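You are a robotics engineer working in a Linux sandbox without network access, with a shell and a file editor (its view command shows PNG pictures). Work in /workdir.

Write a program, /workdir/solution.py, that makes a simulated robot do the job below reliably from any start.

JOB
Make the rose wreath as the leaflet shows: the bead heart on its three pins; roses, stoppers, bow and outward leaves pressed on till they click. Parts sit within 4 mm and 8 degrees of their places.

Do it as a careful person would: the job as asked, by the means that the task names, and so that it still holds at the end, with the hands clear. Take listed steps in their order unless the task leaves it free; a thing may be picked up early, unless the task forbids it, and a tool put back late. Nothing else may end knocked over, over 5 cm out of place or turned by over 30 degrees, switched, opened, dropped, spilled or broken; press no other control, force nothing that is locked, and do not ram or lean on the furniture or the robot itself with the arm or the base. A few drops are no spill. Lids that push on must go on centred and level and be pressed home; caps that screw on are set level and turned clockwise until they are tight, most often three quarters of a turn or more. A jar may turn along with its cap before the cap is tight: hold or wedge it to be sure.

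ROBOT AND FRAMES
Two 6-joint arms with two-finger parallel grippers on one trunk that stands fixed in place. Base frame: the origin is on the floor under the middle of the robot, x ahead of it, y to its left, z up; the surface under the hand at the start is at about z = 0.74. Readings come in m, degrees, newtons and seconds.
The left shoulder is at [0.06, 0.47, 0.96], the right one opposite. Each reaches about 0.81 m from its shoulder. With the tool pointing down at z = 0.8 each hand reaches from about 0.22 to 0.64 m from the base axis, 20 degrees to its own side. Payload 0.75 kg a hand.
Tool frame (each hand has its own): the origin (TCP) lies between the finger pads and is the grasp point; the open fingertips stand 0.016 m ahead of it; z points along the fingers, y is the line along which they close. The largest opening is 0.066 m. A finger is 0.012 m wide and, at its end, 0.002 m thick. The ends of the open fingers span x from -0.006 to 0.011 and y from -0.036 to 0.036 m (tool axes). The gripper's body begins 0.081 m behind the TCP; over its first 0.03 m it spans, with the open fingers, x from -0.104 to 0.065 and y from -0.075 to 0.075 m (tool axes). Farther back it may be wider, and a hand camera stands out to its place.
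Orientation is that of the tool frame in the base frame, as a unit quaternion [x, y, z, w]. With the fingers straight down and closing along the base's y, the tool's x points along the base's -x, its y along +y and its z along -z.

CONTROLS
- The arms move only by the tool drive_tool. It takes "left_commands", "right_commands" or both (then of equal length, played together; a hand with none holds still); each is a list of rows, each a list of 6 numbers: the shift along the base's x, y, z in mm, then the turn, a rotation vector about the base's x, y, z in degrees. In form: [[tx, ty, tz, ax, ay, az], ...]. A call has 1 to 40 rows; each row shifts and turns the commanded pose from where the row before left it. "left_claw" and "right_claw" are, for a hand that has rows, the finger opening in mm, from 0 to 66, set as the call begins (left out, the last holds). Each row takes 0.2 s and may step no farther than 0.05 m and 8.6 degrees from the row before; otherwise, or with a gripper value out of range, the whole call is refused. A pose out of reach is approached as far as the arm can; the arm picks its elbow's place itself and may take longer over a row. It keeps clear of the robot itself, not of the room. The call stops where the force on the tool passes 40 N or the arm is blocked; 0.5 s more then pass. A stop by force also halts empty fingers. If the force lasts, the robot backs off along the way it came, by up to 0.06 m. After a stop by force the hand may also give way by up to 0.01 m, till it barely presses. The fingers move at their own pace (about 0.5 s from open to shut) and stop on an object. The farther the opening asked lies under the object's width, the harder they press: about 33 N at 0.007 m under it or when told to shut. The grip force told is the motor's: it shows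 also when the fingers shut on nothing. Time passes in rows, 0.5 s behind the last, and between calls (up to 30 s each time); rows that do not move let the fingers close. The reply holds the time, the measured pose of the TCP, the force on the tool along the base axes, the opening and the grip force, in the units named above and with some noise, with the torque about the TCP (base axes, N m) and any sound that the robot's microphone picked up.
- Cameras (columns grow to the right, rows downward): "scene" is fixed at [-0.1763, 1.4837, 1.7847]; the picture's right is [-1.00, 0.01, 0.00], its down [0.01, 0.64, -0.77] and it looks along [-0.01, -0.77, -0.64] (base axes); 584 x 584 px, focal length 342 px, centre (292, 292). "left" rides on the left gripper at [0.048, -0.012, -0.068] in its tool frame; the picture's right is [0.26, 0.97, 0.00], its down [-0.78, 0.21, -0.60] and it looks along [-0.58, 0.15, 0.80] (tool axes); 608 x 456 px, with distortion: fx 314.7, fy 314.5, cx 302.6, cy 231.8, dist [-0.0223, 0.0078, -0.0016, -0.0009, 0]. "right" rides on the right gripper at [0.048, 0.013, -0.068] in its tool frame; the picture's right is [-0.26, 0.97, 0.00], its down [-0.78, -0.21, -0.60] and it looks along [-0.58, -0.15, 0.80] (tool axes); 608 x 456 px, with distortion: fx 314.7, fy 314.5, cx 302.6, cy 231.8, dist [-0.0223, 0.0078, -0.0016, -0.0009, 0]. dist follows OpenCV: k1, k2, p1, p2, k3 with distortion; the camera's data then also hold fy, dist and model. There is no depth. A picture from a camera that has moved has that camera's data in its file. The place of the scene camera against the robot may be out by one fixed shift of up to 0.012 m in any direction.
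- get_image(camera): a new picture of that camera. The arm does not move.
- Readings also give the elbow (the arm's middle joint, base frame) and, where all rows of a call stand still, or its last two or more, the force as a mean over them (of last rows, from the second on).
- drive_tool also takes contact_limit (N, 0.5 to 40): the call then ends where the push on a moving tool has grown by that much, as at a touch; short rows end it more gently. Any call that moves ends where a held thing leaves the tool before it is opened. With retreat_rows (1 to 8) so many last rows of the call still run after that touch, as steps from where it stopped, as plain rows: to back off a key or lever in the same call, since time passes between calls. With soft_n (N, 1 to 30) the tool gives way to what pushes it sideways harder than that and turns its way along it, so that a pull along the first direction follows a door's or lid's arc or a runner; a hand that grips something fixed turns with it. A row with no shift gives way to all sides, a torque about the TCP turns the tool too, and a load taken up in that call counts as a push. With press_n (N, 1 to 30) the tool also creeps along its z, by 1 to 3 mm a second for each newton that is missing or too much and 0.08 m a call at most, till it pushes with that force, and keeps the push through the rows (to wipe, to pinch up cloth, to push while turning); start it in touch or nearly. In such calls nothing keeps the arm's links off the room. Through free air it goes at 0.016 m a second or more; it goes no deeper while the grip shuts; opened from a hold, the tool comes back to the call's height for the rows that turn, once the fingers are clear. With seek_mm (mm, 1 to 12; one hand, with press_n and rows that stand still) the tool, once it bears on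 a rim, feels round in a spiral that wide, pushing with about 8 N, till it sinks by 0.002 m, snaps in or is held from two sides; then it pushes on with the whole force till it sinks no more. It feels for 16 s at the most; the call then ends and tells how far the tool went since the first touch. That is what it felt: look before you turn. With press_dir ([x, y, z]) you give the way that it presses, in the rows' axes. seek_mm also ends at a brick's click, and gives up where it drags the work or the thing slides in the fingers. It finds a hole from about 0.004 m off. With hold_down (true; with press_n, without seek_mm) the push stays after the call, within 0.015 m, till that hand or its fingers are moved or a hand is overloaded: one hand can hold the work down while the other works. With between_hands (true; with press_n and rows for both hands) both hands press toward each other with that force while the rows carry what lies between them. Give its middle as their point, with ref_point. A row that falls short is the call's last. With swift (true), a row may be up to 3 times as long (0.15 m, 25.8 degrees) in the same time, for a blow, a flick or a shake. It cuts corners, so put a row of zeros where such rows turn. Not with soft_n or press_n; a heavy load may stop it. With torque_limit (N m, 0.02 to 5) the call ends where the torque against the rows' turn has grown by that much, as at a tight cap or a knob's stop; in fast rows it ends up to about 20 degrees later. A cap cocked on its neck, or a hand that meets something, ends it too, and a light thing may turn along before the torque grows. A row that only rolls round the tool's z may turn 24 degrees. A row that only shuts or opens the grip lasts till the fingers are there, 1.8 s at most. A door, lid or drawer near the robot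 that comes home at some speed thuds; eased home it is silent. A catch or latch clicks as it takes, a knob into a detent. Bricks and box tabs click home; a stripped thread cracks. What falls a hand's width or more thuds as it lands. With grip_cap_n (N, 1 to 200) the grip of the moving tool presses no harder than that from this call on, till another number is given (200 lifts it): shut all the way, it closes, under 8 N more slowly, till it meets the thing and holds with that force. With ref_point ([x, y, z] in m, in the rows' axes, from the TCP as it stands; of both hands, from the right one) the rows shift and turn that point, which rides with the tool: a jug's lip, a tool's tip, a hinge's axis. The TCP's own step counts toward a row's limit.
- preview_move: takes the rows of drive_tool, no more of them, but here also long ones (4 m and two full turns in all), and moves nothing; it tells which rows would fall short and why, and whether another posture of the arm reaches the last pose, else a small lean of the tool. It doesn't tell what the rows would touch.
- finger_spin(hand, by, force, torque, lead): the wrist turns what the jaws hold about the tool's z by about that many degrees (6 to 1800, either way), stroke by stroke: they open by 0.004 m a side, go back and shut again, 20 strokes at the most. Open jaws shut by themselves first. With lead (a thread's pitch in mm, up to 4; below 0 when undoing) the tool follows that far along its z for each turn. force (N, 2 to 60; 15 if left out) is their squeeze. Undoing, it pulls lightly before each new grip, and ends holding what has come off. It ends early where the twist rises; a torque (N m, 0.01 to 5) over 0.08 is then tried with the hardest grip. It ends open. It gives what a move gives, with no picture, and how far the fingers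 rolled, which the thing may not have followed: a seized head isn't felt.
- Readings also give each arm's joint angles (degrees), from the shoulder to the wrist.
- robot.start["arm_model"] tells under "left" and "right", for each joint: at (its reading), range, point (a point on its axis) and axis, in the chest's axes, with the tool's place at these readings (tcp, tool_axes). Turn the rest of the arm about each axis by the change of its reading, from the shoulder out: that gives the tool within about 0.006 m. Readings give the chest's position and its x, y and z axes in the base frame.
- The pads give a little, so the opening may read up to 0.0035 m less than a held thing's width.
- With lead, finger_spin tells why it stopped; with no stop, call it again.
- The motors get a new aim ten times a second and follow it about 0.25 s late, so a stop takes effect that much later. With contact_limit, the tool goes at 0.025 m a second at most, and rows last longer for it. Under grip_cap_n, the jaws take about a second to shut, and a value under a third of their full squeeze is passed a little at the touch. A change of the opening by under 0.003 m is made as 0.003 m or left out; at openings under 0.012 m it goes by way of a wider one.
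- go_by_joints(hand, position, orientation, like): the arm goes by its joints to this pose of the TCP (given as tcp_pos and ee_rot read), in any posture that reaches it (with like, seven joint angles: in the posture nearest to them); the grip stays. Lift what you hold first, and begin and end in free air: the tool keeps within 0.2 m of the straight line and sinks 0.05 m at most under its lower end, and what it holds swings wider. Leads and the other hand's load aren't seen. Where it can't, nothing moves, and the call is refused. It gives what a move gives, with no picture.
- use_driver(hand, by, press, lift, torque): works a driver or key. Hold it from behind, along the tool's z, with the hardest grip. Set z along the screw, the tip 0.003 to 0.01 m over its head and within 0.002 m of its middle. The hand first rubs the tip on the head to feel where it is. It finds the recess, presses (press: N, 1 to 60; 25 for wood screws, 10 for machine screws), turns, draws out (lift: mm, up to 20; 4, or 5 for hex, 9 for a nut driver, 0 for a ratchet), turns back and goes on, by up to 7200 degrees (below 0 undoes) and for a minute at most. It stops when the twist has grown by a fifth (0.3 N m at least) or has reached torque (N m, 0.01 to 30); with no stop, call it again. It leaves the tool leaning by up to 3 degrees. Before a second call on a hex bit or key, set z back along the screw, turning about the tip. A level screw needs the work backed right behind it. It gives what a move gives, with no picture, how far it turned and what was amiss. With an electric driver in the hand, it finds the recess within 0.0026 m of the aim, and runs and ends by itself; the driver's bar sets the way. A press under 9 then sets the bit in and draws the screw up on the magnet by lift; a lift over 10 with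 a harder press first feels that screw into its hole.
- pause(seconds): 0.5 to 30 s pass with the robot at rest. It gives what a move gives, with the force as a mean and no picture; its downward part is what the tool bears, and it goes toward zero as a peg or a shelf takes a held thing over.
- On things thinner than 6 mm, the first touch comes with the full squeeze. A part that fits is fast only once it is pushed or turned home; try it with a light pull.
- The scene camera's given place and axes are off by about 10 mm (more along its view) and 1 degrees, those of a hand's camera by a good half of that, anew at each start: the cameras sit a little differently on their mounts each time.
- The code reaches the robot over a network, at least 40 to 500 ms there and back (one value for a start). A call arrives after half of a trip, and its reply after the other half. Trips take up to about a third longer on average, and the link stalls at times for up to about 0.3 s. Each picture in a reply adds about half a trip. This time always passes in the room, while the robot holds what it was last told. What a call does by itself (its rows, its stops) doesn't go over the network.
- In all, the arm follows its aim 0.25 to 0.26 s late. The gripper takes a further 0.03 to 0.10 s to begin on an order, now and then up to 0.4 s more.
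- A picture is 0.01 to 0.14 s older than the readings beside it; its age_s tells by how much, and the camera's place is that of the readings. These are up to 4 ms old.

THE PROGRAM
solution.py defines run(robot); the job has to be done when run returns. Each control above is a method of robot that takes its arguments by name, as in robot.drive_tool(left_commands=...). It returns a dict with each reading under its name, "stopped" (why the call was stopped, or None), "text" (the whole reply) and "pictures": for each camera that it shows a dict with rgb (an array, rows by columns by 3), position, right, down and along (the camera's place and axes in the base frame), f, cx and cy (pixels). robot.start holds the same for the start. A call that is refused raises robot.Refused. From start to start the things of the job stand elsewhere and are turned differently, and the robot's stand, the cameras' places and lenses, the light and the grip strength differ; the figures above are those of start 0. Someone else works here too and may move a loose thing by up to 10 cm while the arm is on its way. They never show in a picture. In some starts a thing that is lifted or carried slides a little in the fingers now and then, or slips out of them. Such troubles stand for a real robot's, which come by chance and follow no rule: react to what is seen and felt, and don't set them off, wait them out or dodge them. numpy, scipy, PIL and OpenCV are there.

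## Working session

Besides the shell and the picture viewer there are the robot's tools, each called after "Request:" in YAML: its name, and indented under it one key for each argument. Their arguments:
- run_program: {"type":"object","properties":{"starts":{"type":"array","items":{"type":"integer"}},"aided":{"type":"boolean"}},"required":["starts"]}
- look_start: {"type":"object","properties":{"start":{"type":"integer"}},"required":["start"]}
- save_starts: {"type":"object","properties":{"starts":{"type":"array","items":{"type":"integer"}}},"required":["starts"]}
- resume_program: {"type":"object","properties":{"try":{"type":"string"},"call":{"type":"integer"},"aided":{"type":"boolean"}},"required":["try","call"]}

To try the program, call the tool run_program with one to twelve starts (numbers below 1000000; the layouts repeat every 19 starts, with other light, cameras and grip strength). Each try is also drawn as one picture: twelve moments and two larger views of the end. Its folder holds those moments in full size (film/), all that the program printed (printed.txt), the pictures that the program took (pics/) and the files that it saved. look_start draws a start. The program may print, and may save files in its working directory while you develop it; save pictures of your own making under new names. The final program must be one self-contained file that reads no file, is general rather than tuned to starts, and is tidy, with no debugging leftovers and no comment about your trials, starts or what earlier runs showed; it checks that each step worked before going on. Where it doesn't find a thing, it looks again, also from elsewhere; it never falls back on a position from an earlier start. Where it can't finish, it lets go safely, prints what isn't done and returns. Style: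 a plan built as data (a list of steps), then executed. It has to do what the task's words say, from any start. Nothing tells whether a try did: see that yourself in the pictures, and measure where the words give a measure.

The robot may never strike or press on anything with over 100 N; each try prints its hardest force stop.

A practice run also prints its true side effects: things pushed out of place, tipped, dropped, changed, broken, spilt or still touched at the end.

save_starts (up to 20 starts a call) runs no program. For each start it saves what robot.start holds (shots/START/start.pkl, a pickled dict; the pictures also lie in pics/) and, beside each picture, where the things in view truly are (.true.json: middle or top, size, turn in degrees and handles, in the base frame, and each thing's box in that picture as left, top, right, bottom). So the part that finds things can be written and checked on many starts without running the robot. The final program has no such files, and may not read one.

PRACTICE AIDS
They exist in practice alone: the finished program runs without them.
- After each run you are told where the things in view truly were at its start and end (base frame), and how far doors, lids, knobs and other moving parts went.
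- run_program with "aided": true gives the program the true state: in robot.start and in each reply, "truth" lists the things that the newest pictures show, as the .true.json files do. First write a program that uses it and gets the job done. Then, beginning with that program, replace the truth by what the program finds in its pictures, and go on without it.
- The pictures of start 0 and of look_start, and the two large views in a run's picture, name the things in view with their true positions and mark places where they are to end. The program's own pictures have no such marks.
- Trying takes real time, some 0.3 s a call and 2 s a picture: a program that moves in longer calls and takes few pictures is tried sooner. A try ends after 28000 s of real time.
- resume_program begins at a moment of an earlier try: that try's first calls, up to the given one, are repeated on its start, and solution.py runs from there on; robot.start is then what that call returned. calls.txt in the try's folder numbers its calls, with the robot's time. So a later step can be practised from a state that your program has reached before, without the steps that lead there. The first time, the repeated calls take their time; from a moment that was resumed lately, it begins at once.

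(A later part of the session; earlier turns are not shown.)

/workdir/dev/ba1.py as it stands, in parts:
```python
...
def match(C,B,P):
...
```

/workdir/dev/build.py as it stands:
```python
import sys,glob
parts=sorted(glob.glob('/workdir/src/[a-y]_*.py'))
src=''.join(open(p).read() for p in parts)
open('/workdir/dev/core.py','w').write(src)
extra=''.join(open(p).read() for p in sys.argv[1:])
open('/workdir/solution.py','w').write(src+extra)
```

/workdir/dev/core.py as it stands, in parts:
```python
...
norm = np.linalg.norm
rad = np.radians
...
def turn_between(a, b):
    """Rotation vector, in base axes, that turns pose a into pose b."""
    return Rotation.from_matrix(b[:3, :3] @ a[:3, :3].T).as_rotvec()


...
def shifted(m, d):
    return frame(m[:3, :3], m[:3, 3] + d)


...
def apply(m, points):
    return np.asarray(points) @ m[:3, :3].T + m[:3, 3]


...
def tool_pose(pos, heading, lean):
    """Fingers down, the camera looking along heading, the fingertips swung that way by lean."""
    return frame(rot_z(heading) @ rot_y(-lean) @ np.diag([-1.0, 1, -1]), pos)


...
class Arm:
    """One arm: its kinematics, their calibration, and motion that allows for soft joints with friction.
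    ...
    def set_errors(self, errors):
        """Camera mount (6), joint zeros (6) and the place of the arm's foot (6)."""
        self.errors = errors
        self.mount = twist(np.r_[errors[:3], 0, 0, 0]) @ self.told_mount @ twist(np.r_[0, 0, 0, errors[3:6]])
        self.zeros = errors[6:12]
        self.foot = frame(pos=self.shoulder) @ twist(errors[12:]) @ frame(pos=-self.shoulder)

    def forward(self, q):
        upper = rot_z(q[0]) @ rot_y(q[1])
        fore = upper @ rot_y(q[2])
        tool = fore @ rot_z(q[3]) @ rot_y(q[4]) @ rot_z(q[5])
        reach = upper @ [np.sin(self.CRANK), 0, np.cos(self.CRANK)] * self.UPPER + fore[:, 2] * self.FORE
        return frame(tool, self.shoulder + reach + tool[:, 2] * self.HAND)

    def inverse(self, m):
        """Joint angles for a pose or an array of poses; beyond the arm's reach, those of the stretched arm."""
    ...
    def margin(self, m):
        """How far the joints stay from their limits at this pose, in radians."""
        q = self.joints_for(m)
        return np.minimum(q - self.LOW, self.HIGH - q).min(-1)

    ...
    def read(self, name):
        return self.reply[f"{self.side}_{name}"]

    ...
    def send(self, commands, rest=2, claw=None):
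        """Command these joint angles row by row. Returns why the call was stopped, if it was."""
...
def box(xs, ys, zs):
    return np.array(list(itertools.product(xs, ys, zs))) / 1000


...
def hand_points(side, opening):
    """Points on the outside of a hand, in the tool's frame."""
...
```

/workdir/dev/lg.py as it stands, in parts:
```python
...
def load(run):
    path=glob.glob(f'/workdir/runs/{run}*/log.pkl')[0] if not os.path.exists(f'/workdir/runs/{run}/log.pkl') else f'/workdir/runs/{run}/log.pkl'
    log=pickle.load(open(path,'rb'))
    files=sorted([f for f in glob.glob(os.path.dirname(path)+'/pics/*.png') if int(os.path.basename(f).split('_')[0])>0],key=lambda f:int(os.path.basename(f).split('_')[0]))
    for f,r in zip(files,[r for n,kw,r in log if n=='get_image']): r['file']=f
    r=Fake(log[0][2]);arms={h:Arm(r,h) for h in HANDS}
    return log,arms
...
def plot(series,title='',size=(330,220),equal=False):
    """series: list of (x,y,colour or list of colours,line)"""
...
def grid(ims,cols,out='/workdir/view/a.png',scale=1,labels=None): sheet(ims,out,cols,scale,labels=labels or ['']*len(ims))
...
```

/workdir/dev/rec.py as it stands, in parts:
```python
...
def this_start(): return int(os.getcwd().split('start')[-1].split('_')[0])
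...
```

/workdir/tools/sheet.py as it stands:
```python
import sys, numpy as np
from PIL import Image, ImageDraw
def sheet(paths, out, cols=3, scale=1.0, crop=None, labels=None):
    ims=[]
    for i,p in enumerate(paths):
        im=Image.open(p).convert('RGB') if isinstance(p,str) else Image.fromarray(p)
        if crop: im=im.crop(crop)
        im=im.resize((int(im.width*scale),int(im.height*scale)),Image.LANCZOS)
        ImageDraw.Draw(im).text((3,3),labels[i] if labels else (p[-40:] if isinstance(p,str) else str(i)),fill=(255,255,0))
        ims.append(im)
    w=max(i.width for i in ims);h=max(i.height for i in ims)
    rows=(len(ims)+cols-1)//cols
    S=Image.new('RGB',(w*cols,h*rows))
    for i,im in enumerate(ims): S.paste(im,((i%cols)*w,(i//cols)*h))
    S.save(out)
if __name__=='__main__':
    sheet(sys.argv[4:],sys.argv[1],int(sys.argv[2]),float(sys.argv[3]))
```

View /workdir/view/a.png

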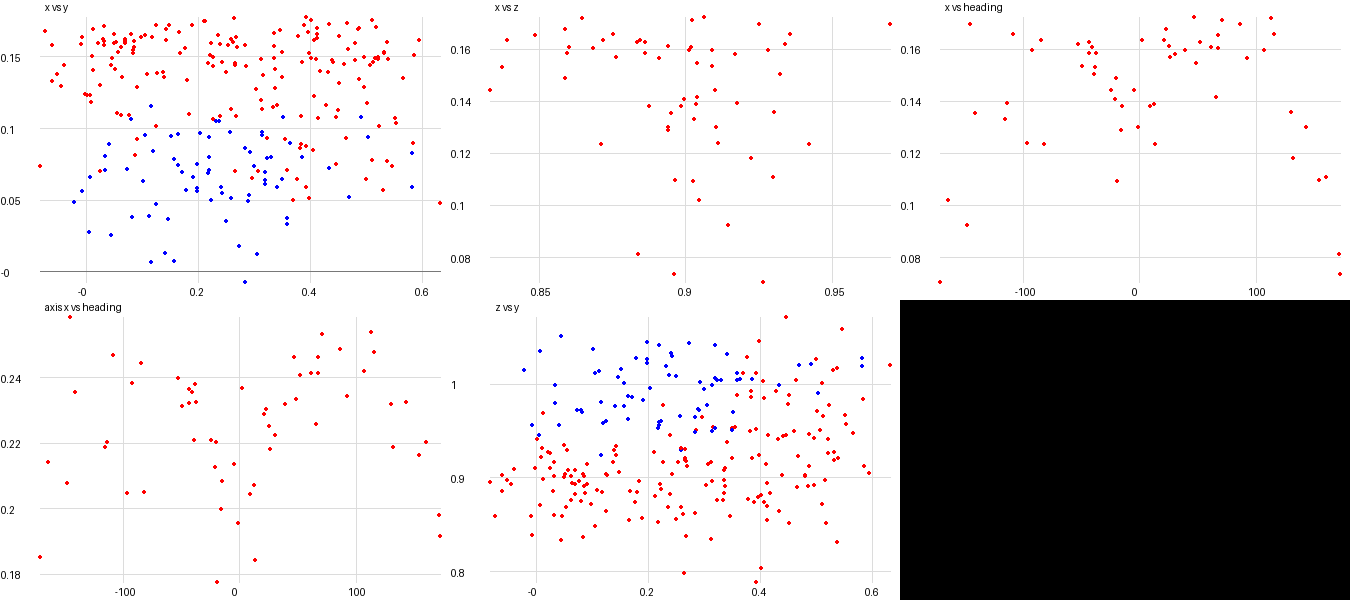

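```bash
cd /workdir/dev; cat > an39.py <<'E'
from lg import *
D=pickle.load(open('/tmp/probe.pkl','rb'))
D=[(m,x) for m,x in D if m[1,3]<0.30]
M=np.array([m for m,x in D]);X=np.array([x or 0.155 for m,x in D]);hit=np.array([x is not None for m,x in D])
def pts(p):
    x0,x1,y,z0,z1,fy,fz,cx,cz=p[2:11]
    return np.vstack([box((x0,x1),(-y,y),(z0,z1)),box((0,),(-fy,fy),(fz,)),box((cx,),(-13,),(cz,))])
def limit(p):
    P=pts(p);Q=M[:,:3,:3]@P.T+M[:,:3,3:];Q[:,0]-=0.33
    r=p[11]/1000;dz=np.clip(Q[:,2]-p[1]/1000,0,None)
    need=np.where(dz<r,p[0]/1000+np.sqrt(np.clip(r*r-dz*dz,0,None)),p[0]/1000-(dz-r)*8)-Q[:,0]
    return need.max(1)
def res(p):
    e=(limit(p)-X)*1e3;return np.where(hit,e,np.clip(e,0,None))
best=None;rng=np.random.default_rng(0)
for k in range(60):
    p0=np.array([140,900,-20,20,70,-80,-110,40,0,50,-80,20])+rng.normal(0,10,12)
    f=least_squares(res,p0,loss='soft_l1',diff_step=1e-3)
    if best is None or f.cost<best.cost: best=f
print(best.x.round(1),np.percentile(best.fun[hit],[0,5,25,50,75,95,100]).round(1),hit.sum(),best.fun[~hit].max())
E
python3 an39.py
```

```text
[153.7 811.8  -9.   10.7  48.8 -43.6 -70.7  28.   -0.4  28.9 -80.9  42.5] [-11.4  -4.7  -1.5   0.    1.4   3.9   9.4] 91 0.35471544894874474
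```

```bash
cd /workdir; cat > dev/e9.py <<'E'
def go(robot):
    arm=Arm(robot,'left');res=[]
    rng=np.random.default_rng(this_start())
    for w in (12,24,36,48,62):
      arm.send([],rest=6,claw=w/1000);n=len(res)
      while len(res)<n+150:
        y=rng.uniform(-0.1,0.45);z=rng.uniform(0.755,0.87)
        m=tool_pose((0.29,y,z),rng.uniform(-np.pi,np.pi),0)
        tilt=rng.normal(0,rad(16),2);m[:3,:3]=Rotation.from_rotvec([*tilt,0]).as_matrix()@m[:3,:3]
        if min(arm.margin(m),arm.margin(shifted(m,(-0.1,0,0))))<rad(8) or abs(arm.inverse(m)[3])>rad(50): continue
        qs=np.linspace(arm.sent,arm.inverse(m),5);ps=[arm.forward(q) for q in qs]+[shifted(m,(-0.004*k,0,0)) for k in range(1,36)]
        rows=[np.r_[(b[:3,3]-a[:3,3])*1000,np.degrees(turn_between(a,b))].tolist() for a,b in zip(ps,ps[1:])]
        try: r=robot._r.preview_move(left_commands=rows)
        except robot.Refused as e: print('refused',e);continue
        res.append((m,w,r['text']))
    pickle.dump(res,open('probe.pkl','wb'))
E
python3 dev/build.py dev/rec.py dev/e9.py
```

```text
(no output)
```

Request:
run_program:
  starts: [2]
  aided: true

```text
start 2: the program ran to its end; ended at 174 s after 755 calls; force stops 0; side effects: none; picture: runs/013_start2/film.png
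truly, at the start (base frame, m): pegged heart form middle [0.356, 0.07, 0.762], turned -90.0 degrees; leaf sprig middle [0.256, 0.297, 0.75], turned -84.0 degrees; leaf sprig middle [0.255, 0.177, 0.75], turned -132.0 degrees; leaf sprig middle [0.524, 0.342, 0.75], turned 121.0 degrees; leaf sprig middle [0.56, 0.517, 0.75], turned -77.0 degrees; eyelet bead heart middle [0.34, 0.427, 0.747], turned -87.0 degrees; cream silk rose middle [0.503, -0.315, 0.76], turned 10.0 degrees; cream silk rose middle [0.358, -0.179, 0.76], turned -157.0 degrees; cream silk rose middle [0.425, -0.326, 0.76], turned -3.0 degrees; pink silk rose middle [0.246, -0.208, 0.76], turned -179.0 degrees; pink silk rose middle [0.558, -0.123, 0.76], turned -20.0 degrees; red silk rose middle [0.235, -0.363, 0.76], turned -21.0 degrees; red silk rose middle [0.436, -0.185, 0.76], turned -108.0 degrees; pink silk rose middle [0.523, -0.236, 0.76], turned 54.0 degrees; pink silk rose middle [0.61, -0.314, 0.76], turned -6.0 degrees; pink silk rose middle [0.317, -0.348, 0.76], turned -44.0 degrees
truly, at the end (base frame, m): pegged heart form middle [0.356, 0.07, 0.762], turned -90.0 degrees; leaf sprig middle [0.256, 0.297, 0.75], turned -84.0 degrees; leaf sprig middle [0.255, 0.177, 0.75], turned -132.0 degrees; leaf sprig middle [0.524, 0.342, 0.75], turned 121.0 degrees; leaf sprig middle [0.56, 0.517, 0.75], turned -77.0 degrees; eyelet bead heart middle [0.34, 0.427, 0.747], turned -87.0 degrees; cream silk rose middle [0.503, -0.315, 0.76], turned 10.0 degrees; cream silk rose middle [0.358, -0.179, 0.76], turned -157.0 degrees; cream silk rose middle [0.425, -0.326, 0.76], turned -3.0 degrees; pink silk rose middle [0.246, -0.208, 0.76], turned -179.0 degrees; pink silk rose middle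 [0.558, -0.123, 0.76], turned -20.0 degrees; red silk rose middle [0.235, -0.363, 0.76], turned -21.0 degrees; red silk rose middle [0.436, -0.185, 0.76], turned -108.0 degrees; pink silk rose middle [0.523, -0.236, 0.76], turned 54.0 degrees; pink silk rose middle [0.61, -0.314, 0.76], turned -6.0 degrees; pink silk rose middle [0.317, -0.348, 0.76], turned -44.0 degrees
```

```bash
cd /workdir/dev; cat > an39.py <<'E'
from lg import *
import re
res=pickle.load(open('../runs/013_start2/probe.pkl','rb'));D=[]
for m,w,t in res:
    g=re.search(r"\(row (\d+): the arm would meet the robot's body; short by ([\d.]+) m",t)
    if g and int(g[1])>5: D.append((m,w,0.29-0.004*(int(g[1])-4)+float(g[2])))
    elif 'fall short' not in t: D.append((m,w,None))
D=[d for d in D if d[0][1,3]<0.3]
M=np.array([d[0] for d in D]);W=np.array([d[1] for d in D]);X=np.array([d[2] or 0.15 for d in D]);hit=np.array([d[2] is not None for d in D])
def pts(p,w):
    x0,x1,y,z0,z1,fx0,fx1,fy,fz0,fz1,ty,tz,cx,cy,cz=p[3:]
    a=box((x0,x1),(-y,y),np.linspace(z0,z1,3));b=box((fx0,fx1),(-fy-w/2,fy+w/2),np.linspace(fz0,fz1,4));t=box((0,0),(-ty-w/2,ty+w/2),(tz,))
    return np.vstack([a,b,t,*[t*(1-s)+b[::4]*s for s in(0.33,0.66)],box((cx,),(-13-cy,-13+cy),(cz,))])
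def limit(p):
    out=np.zeros(len(M))
    for w in set(W):
        k=W==w;Q=M[k,:3,:3]@pts(p,w).T+M[k,:3,3:];Q[:,0]-=0.29
        r=p[2]/1000;dz=np.clip(Q[:,2]-p[1]/1000,0,None)
        out[k]=(np.where(dz<r,p[0]/1000+np.sqrt(np.clip(r*r-dz*dz,0,None)),p[0]/1000-(dz-r)*8)-Q[:,0]).max(1)
    return out
def resid(p):
    e=(limit(p)-X)*1e3;return np.where(hit,e,np.clip(e,0,None))
if __name__=='__main__':
  best=None;rng=np.random.default_rng(0)
  for k in range(25):
    p0=np.array([140,860,25,-20,20,50,-80,-110,-20,20,30,-50,-90,3,10,55,10,-75])+rng.normal(0,7,18)
    if best is not None and k%2: p0=best.x+rng.normal(0,5,18)
    f=least_squares(resid,p0,loss='soft_l1',diff_step=1e-3,max_nfev=60)
    if best is None or f.cost<best.cost: best=f
  print(best.x.round(1),np.percentile(best.fun[hit],[0,5,25,50,75,95,100]).round(1),hit.sum(),len(hit),best.fun[~hit].max() if (~hit).any() else 0)
E
time python3 an39.py
```

```text
[172.6 823.5  14.4 -12.1  13.6  68.5 -83.6 -87.1 -16.6  19.3  19.7 -46.3 -76.7  -0.1   6.   54.6   2.4 -82.4] [-61.   -5.5  -1.5  -0.    1.2   3.2  12.2] 434 560 30.333208928770865
real	0m9.990s
user	0m19.734s
sys	0m0.028s
```

```bash
cd /workdir/dev; cat > an40.py <<'E'
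from an39 import *
p=np.array([172.6,823.5,14.4,-12.1,13.6,68.5,-83.6,-87.1,-16.6,19.3,19.7,-46.3,-76.7,-0.1,6.,54.6,2.4,-82.4])
e=resid(p);c=['red' if h else 'blue' for h in hit];H=np.degrees(np.arctan2(-M[:,1,0],-M[:,0,0]))
S=[]
for m,w,x in zip(M,W,X):
    mm=m.copy();mm[0,3]=x;S.append(apply(mm,pts(p,w)))
S=np.array(S);Q=S[hit].reshape(-1,3);Q=Q[Q[:,0]<0.22];Q2=S[~hit].reshape(-1,3);Q2=Q2[Q2[:,0]<0.22]
grid([plot([(M[:,1,3],e,c)],'e vs y',(450,300)),plot([(M[:,2,3],e,c)],'e vs z',(450,300)),plot([(H,e,c)],'e vs heading',(450,300)),plot([(W+H/60,e,c)],'e vs w',(450,300)),plot([(M[:,0,2],e,c)],'e vs zx',(450,300)),plot([(Q[:,0],Q[:,2],'red'),(Q2[:,0],Q2[:,2],'blue')],'pts',(450,300),True)],3)
E
python3 an40.py
```

```text
(no output)
```

View /workdir/view/a.png

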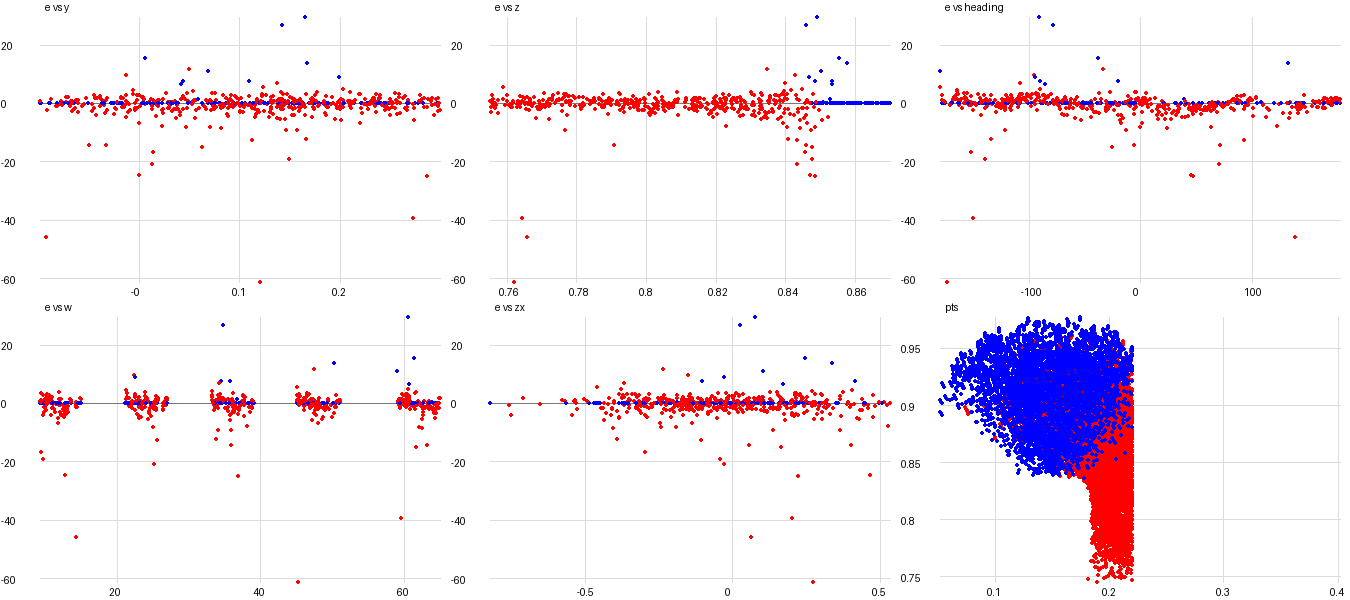

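```bash
cd /workdir/dev; cat > an40.py <<'E'
from an39 import *
import json
def lim(top):
    out=np.zeros(len(M))
    for w in set(W):
        k=W==w;Q=M[k,:3,:3]@hand_points('left',w/1000).T+M[k,:3,3:];Q[:,0]-=0.29
        out[k]=np.where(Q[:,2]<top,-Q[:,0],-1).max(1)
    return out
for top in(0.835,0.84,0.845,0.85):
    k=hit&(M[:,2,3]<0.83);e=(X-lim(top))[k]*1e3;print(top,np.percentile(e,[0,5,25,50,75,90,95,98,100]).round())
for s in range(19):
    T=sum([json.load(open(f))if isinstance(json.load(open(f)),list) else json.load(open(f))['things'] for f in glob.glob(f'../shots/{s}/pics/*.true.json')],[])
    f=[t for t in T if 'form' in t['name']][0];h=[t for t in T if 'bead' in t['name']];b=[t for t in T if 'bow' in t['name']]
    g=lambda t:t.get('centre',t.get('middle'))[:2]
    print(s,g(f),[g(t) for t in h[:1]],[g(t) for t in b[:1]],'min x',min(g(t)[0] for t in T if 'rose' in t['name'] or 'leaf' in t['name']))
E
python3 an40.py
```

```text
0.835 [102. 166. 175. 177. 179. 181. 182. 183. 185.]
0.84 [ 89. 159. 172. 176. 178. 179. 180. 182. 184.]
0.845 [ 89. 149. 168. 174. 177. 178. 179. 181. 184.]
0.85 [ 89. 140. 164. 171. 176. 178. 179. 180. 184.]
0 [0.392, 0.17] [[0.373, 0.52]] [] min x 0.238
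1 [0.392, -0.03] [[0.372, 0.332]] [] min x 0.234
2 [0.356, 0.07] [[0.34, 0.427]] [] min x 0.235
3 [0.392, 0.07] [[0.37, 0.408]] [] min x 0.25
4 [0.392, 0.07] [[0.356, 0.415]] [] min x 0.255
5 [0.392, 0.07] [[0.354, 0.424]] [] min x 0.243
6 [0.392, 0.07] [[0.37, 0.408]] [] min x 0.251
7 [0.392, 0.07] [[0.361, 0.414]] [] min x 0.23
8 [0.392, 0.07] [[0.359, 0.421]] [] min x 0.248
9 [0.392, 0.07] [[0.357, 0.423]] [] min x 0.248
10 [0.392, 0.07] [[0.37, 0.408]] [] min x 0.238
11 [0.392, 0.07] [[0.353, 0.426]] [] min x 0.247
12 [0.392, 0.07] [[0.351, 0.428]] [] min x 0.239
13 [0.392, 0.07] [[0.372, 0.432]] [] min x 0.243
14 [0.392, 0.07] [[0.352, 0.434]] [] min x 0.264
15 [0.392, 0.07] [[0.348, 0.432]] [] min x 0.255
16 [0.342, 0.02] [[0.307, 0.376]] [] min x 0.225
17 [0.392, 0.07] [[0.345, 0.431]] [] min x 0.252
18 [0.392, 0.07] [[0.37, 0.408]] [] min x 0.255
```

```bash
cd /workdir; python3 - <<'E'
import re,numpy as np
for s in (0,2,3,4):
    L=open(f'runs/011_start{s}/out.txt').read().split('\n');cur=None;out=[]
    for l in L:
        if re.match(r'(red|cream|pink|stop|leaf|bow|bead)',l):
            cur=[l[:4]+re.search(r' (left|right) ',l)[1][0]+re.search(r'lean (\d+)',l)[1],'',[],[],0,''];out.append(cur)
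        elif cur is None: continue
        elif l.startswith('   shut'): cur[1]='s'+re.search(r'\] ([\d.]+) w',l)[1]
        elif l.startswith('   held'):
            v=[float(x) for x in re.findall(r'-?\d+\.\d+',l)];cur[2].append(f'{np.linalg.norm(v[:3]):.1f}/{np.linalg.norm(v[3:6]):.0f}q{v[6]:.1f}')
        elif l.startswith('   form'):
            v=[float(x) for x in re.findall(r'-?\d+\.\d+',l)];cur[3].append(f'{np.linalg.norm(v[:2]):.1f}q{v[5]:.2f}')
        elif l.startswith('     in '): cur[4]+=1
        elif l.startswith('     press'): cur[5]='P'+l.split()[1]
    print('==',s)
    for c in out:
        if c[4]: print(c[0],c[1],' '.join(c[2][:2]),'| form',' '.join(c[3]),'| dabs',c[4],c[5])
E
```

```text
== 0
red l32 s0.59 0.3/0q0.5 0.4/0q0.7 | form 1.0q0.85 4.1q0.88 | dabs 1 P8
creal8 s0.84 3.3/3q0.5 2.3/2q0.4 | form 0.1q0.89 1.9q0.84 | dabs 1 P4
creal16 s0.8 1.0/1q0.5 0.4/1q0.7 | form 0.3q0.92 1.4q0.90 2.6q0.93 | dabs 7 P12
crear32 s0.49 2.6/3q0.2 1.3/2q0.3 | form 1.3q0.85 1.7q0.88 | dabs 1 P4
pinkl22 s0.76 0.7/1q0.4 0.3/1q0.4 | form 0.5q0.89 2.5q0.90 | dabs 1 P12
pinkl0 s0.72 1.8/3q0.5 2.3/3q0.6 | form 0.4q0.89 1.2q0.93 | dabs 1 P8
pinkr22 s0.74 0.2/0q0.7 0.6/1q0.6 | form 0.7q0.87 1.4q0.86 | dabs 2 P4
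pinkl8 s0.84 1.7/1q0.5 1.9/1q0.6 | form 0.5q0.92 1.1q0.88 | dabs 2 P16
pinkl0 s0.82 2.7/4q0.4 1.4/2q0.4 | form 0.9q0.82 0.1q0.81 | dabs 1 P4
pinkl0 s0.87 4.0/6q0.4 1.4/2q0.4 | form 0.7q0.80 0.7q0.82 | dabs 1 P12
stopl0 s0.92 0.1/0q0.5 0.8/1q0.9 | form 0.7q0.81 0.5q0.76 | dabs 1 P8
stopl16 s0.76 0.1/0q0.9 0.1/0q0.8 | form 1.9q0.84 0.5q0.41 | dabs 2 P20
stopl32 s0.67 1.5/1q0.8 1.5/1q0.8 | form 1.1q0.71 2.0q0.75 | dabs 1 P4
leafl0 s0.89 0.4/1q0.8 0.4/1q0.9 | form 1.9q0.87 1.6q0.82 | dabs 1 P8
leafl8 s0.47 0.5/1q0.9 0.4/1q0.7 | form 3.3q0.74 1.0q0.70 | dabs 1 P8
leafl0 s0.62 0.3/2q0.9 0.3/2q0.9 | form 1.3q0.82 0.8q0.89 | dabs 1 P4
leafl0 s0.85 0.0/0q0.9 0.1/0q0.9 | form 1.8q0.84 1.9q0.86 | dabs 1 P8
bow l0 s0.79 0.1/0q0.7 0.1/1q0.8 | form 0.4q0.88 0.6q0.85 | dabs 1 P4
== 2
red r22 s0.72 1.3/1q0.6 1.0/1q0.6 | form 1.3q0.39 3.2q0.87 | dabs 2 P20
red r8 s0.81 2.1/2q0.6 1.5/2q0.6 | form 1.8q0.79 0.5q0.91 | dabs 1 P8
crear32 s0.62 1.3/1q0.5 0.8/1q0.3 | form 0.9q0.83 6.3q0.85 | dabs 3 P8
crear16 s0.73 2.2/3q0.7 0.9/2q0.7 | form 1.4q0.91 3.5q0.90 | dabs 2 P12
crear8 s0.79 0.7/1q0.5 0.4/1q0.5 | form 1.1q0.89 1.5q0.88 | dabs 1 P4
pinkr0 s0.86 0.9/1q0.5 0.6/1q0.4 | form 0.6q0.88 2.1q0.89 | dabs 1 P4
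pinkr16 s0.78 0.4/1q0.6 0.7/1q0.6 | form 1.4q0.92 1.5q0.90 | dabs 2 P8
pinkr8 s0.86 1.7/2q0.5 1.8/2q0.6 | form 1.7q0.89 1.3q0.84 | dabs 1 P12
pinkr27 s0.58 1.2/2q0.4 1.0/1q0.3 | form 2.7q0.87 3.2q0.93 | dabs 6 P12
pinkr0 s0.81 1.4/1q0.5 1.5/1q0.5 | form 2.3q0.81 1.2q0.79 | dabs 1 P8
stopl8 s0.92 0.0/0q0.9 0.1/0q0.9 | form 0.8q0.75 0.3q0.48 | dabs 1 P4
stopl8 s0.93 0.1/0q0.8 0.1/0q0.9 | form 0.8q0.86 1.5q0.85 | dabs 1 P4
stopr0 s0.9 1.0/2q0.9 1.0/2q0.9 | form 1.1q0.73 0.1q0.64 | dabs 1 P4
leafl0 s0.6 0.3/1q0.9 0.3/1q0.9 | form 0.1q0.87 0.6q0.82 | dabs 1 P4
leafl22 s0.85 0.0/0q0.9 0.1/0q0.8 | form 1.1q0.79 0.6q0.78 | dabs 1 P4
leafl0 s0.84 0.0/0q0.9 0.0/0q0.9 | form 1.1q0.87 0.5q0.87 | dabs 1 P4
bow r10 s0.83 0.1/0q0.8 0.0/0q0.8 | form 1.2q0.74 | dabs 2 
== 3
red r27 s0.7 0.4/3q0.6 0.4/3q0.6 | form 0.3q0.42 0.6q0.81 | dabs 1 P8
red r16 s0.73 0.6/0q0.7 0.7/1q0.7 | form 1.3q0.35 3.8q0.87 | dabs 2 P4
pinkr8 s0.75 1.1/1q0.4 1.2/2q0.4 | form 0.3q0.76 2.3q0.88 | dabs 4 P12
pinkl22 s0.73 1.2/6q0.3 1.7/6q0.4 | form 0.4q0.91 1.4q0.90 | dabs 2 P8
pinkr8 s0.8 0.7/1q0.5 0.9/1q0.5 | form 0.5q0.88 0.3q0.87 | dabs 1 P8
pinkl16 s0.72 0.9/1q0.6 0.6/1q0.7 | form 0.2q0.90 0.6q0.88 | dabs 1 P8
pinkr8 s0.8 0.7/1q0.5 0.7/1q0.5 | form 0.5q0.70 1.4q0.85 | dabs 1 P8
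pinkl0 s0.87 1.2/2q0.3 1.5/2q0.3 | form 1.2q0.77 2.1q0.77 | dabs 1 P12
stopl8 s0.89 1.4/2q0.9 1.4/2q0.9 | form 1.0q0.83 0.4q0.83 | dabs 1 
stopl8 s0.91 1.5/3q0.8 1.5/3q0.9 | form 0.1q0.87 0.2q0.87 | dabs 1 P8
stopl16 s0.8 1.9/3q0.9 1.9/3q0.9 | form 0.4q0.91 1.7q0.89 | dabs 1 P16
leafl0 s0.89 0.0/0q0.8 0.1/0q0.9 | form 0.6q0.86 0.6q0.77 | dabs 2 P8
leafl27 s0.74 0.3/1q0.9 0.3/1q0.9 | form 0.7q0.79 2.7q0.72 | dabs 1 P4
leafl0 s0.89 0.0/0q0.9 0.0/0q0.9 | form 1.1q0.86 0.7q0.87 | dabs 1 P8
leafr8 s0.44 0.1/0q0.9 0.1/0q0.9 | form 0.2q0.83 0.5q0.81 8.2q0.71 9.0q0.66 | dabs 4 P32
bow l8 s0.69 0.1/0q0.6 0.2/0q0.6 | form 4.2q0.42 9.7q0.82 1.3q0.91 | dabs 4 P8
== 4
red r27 s0.5 0.7/1q0.8 0.4/1q0.7 | form 0.5q0.79 4.2q0.92 | dabs 1 P12
red r16 s0.83 2.1/3q0.6 2.0/3q0.7 | form 0.4q0.89 0.4q0.91 | dabs 1 P8
creal27 s0.6 0.9/1q0.5 0.9/1q0.5 | form 0.6q0.90 0.7q0.88 | dabs 2 P12
crear22 s0.75 1.0/2q0.4 1.2/2q0.4 | form 0.8q0.90 0.8q0.78 | dabs 2 P8
crear8 s0.82 2.6/4q0.4 2.6/4q0.4 | form 1.1q0.91 1.6q0.89 | dabs 1 P8
pinkr8 s0.79 1.0/1q0.5 1.5/2q0.5 | form 0.5q0.88 2.9q0.90 | dabs 1 P4
pinkr16 s0.76 0.9/1q0.7 0.2/0q0.7 | form 0.3q0.82 1.7q0.87 | dabs 1 P4
pinkr8 s0.82 1.9/3q0.5 0.7/1q0.5 | form 1.3q0.88 1.2q0.84 | dabs 1 P8
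pinkr8 s0.82 0.3/0q0.4 1.8/2q0.4 | form 0.5q0.80 0.4q0.79 | dabs 1 P8
stopl8 s0.83 1.4/2q0.9 1.4/2q0.9 | form 1.0q0.82 1.4q0.80 | dabs 1 P4
stopl8 s0.86 1.6/2q0.8 2.1/3q0.9 | form 0.5q0.90 1.0q0.88 | dabs 1 P16
stopl8 s0.86 1.6/2q0.9 1.6/2q0.9 | form 0.7q0.91 1.6q0.91 | dabs 1 P8
leafl0 s0.84 0.1/0q0.8 0.2/0q0.8 | form 0.8q0.77 0.6q0.79 | dabs 1 P8
leafl27 s0.56 0.1/0q0.9 0.1/0q0.9 | form 0.2q0.77 3.0q0.72 | dabs 1 P4
leafl0 s0.55 0.5/1q0.9 0.5/1q0.9 | form 0.8q0.83 0.6q0.87 | dabs 1 P8
bow l0 s0.76 2.5/2q0.8 2.5/2q0.8 | form 1.0q0.86 0.5q0.85 | dabs 1 P8
```

```bash
cd /workdir/dev; cat > an41.py <<'E'
from lg import *
import re
num=lambda l:[float(x) for x in re.findall(r'-?\d+\.\d+',l)]
R=[]
for s in(0,2,3,4):
    run=f'011_start{s}';log,arms=load(run)
    for n,kw,r in log:
        if n=='note' and kw['tag']=='calib':
            for a,e in zip(arms.values(),kw['errors']): a.set_errors(e)
    car=[];last=None
    for n,kw,r in log:
        if n=='drive_tool': last=(r,'left' if 'left_commands' in kw else 'right')
        if n=='note' and kw['tag']=='carried':
            a=arms[last[1]];a.reply=last[0];car.append((last[0]['n'],a.pose,kw['grip']))
    B=re.split(r'\n(?=red|cream|pink|stop|leaf|bow|bead)',open(f'../runs/{run}/out.txt').read())[1:]
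    for b in B:
        L=b.split('\n');n0=int(L[0].split()[-1]);H=[num(l) for l in L if l.startswith('   held')];Dn=[num(l) for l in L if l.startswith('     down')]
        if len(H)!=2 or not Dn or 'snap' not in b: continue
        T=[c for c in car if c[0]>n0][1][1];Rm=T[:3,:3]
        e=np.array(Dn[0][:3]);d1=Rm@H[0][:3];d2=Rm@H[1][:3]
        ax=np.array([Rm[:,1],np.cross([0,0,1],Rm[:,1])])
        R.append((L[0][:4],ax@e,ax@d1,ax@d2,b.count('     in ')))
for kind in(('red ','crea','pink'),('stop',),('leaf','bow ')):
    r=[x for x in R if x[0] in kind];e=np.array([x[1] for x in r]);d1=np.array([x[2] for x in r]);d2=np.array([x[3] for x in r])
    print(kind,len(r),'mean e',e.mean(0).round(2),'d2',d2.mean(0).round(2),d2.std(0).round(2))
    for name,x in[('first',e-d2),('half2',e-d2/2),('d2',e),('d1',e-d2+d1),('mean',e-d2+(d1+d2)/2),('halfmean',e-d2+(d1+d2)/4)]: print('  ',name,np.sqrt((x**2).mean(0)).round(2),x.mean(0).round(2))
E
python3 an41.py
```

```text
('red ', 'crea', 'pink') 36 mean e [-0.04  0.63] d2 [-0.11  0.18] [0.79 0.9 ]
   first [0.92 1.58] [0.08 0.45]
   half2 [0.83 1.51] [0.02 0.54]
   d2 [0.92 1.57] [-0.04  0.63]
   d1 [0.9  1.77] [-0.14  0.33]
   mean [0.89 1.58] [-0.09  0.48]
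   halfmean [0.81 1.51] [-0.01  0.46]
('stop',) 12 mean e [-0.68  0.17] d2 [ 0.01 -0.7 ] [0.14 0.51]
   first [1.06 1.12] [-0.69  0.87]
   half2 [1.07 0.98] [-0.69  0.52]
   d2 [1.09 1.03] [-0.68  0.17]
   d1 [1.1  1.06] [-0.71  0.22]
   mean [1.09 1.04] [-0.69  0.2 ]
   halfmean [1.07 0.99] [-0.69  0.53]
('leaf', 'bow ') 15 mean e [-0.1  0.3] d2 [-0.01 -0.11] [0.15 0.39]
   first [0.63 0.99] [-0.1   0.41]
   half2 [0.65 0.97] [-0.1   0.36]
   d2 [0.68 0.98] [-0.1  0.3]
   d1 [0.68 0.98] [-0.1  0.3]
   mean [0.68 0.98] [-0.1  0.3]
   halfmean [0.65 0.97] [-0.1   0.35]
```

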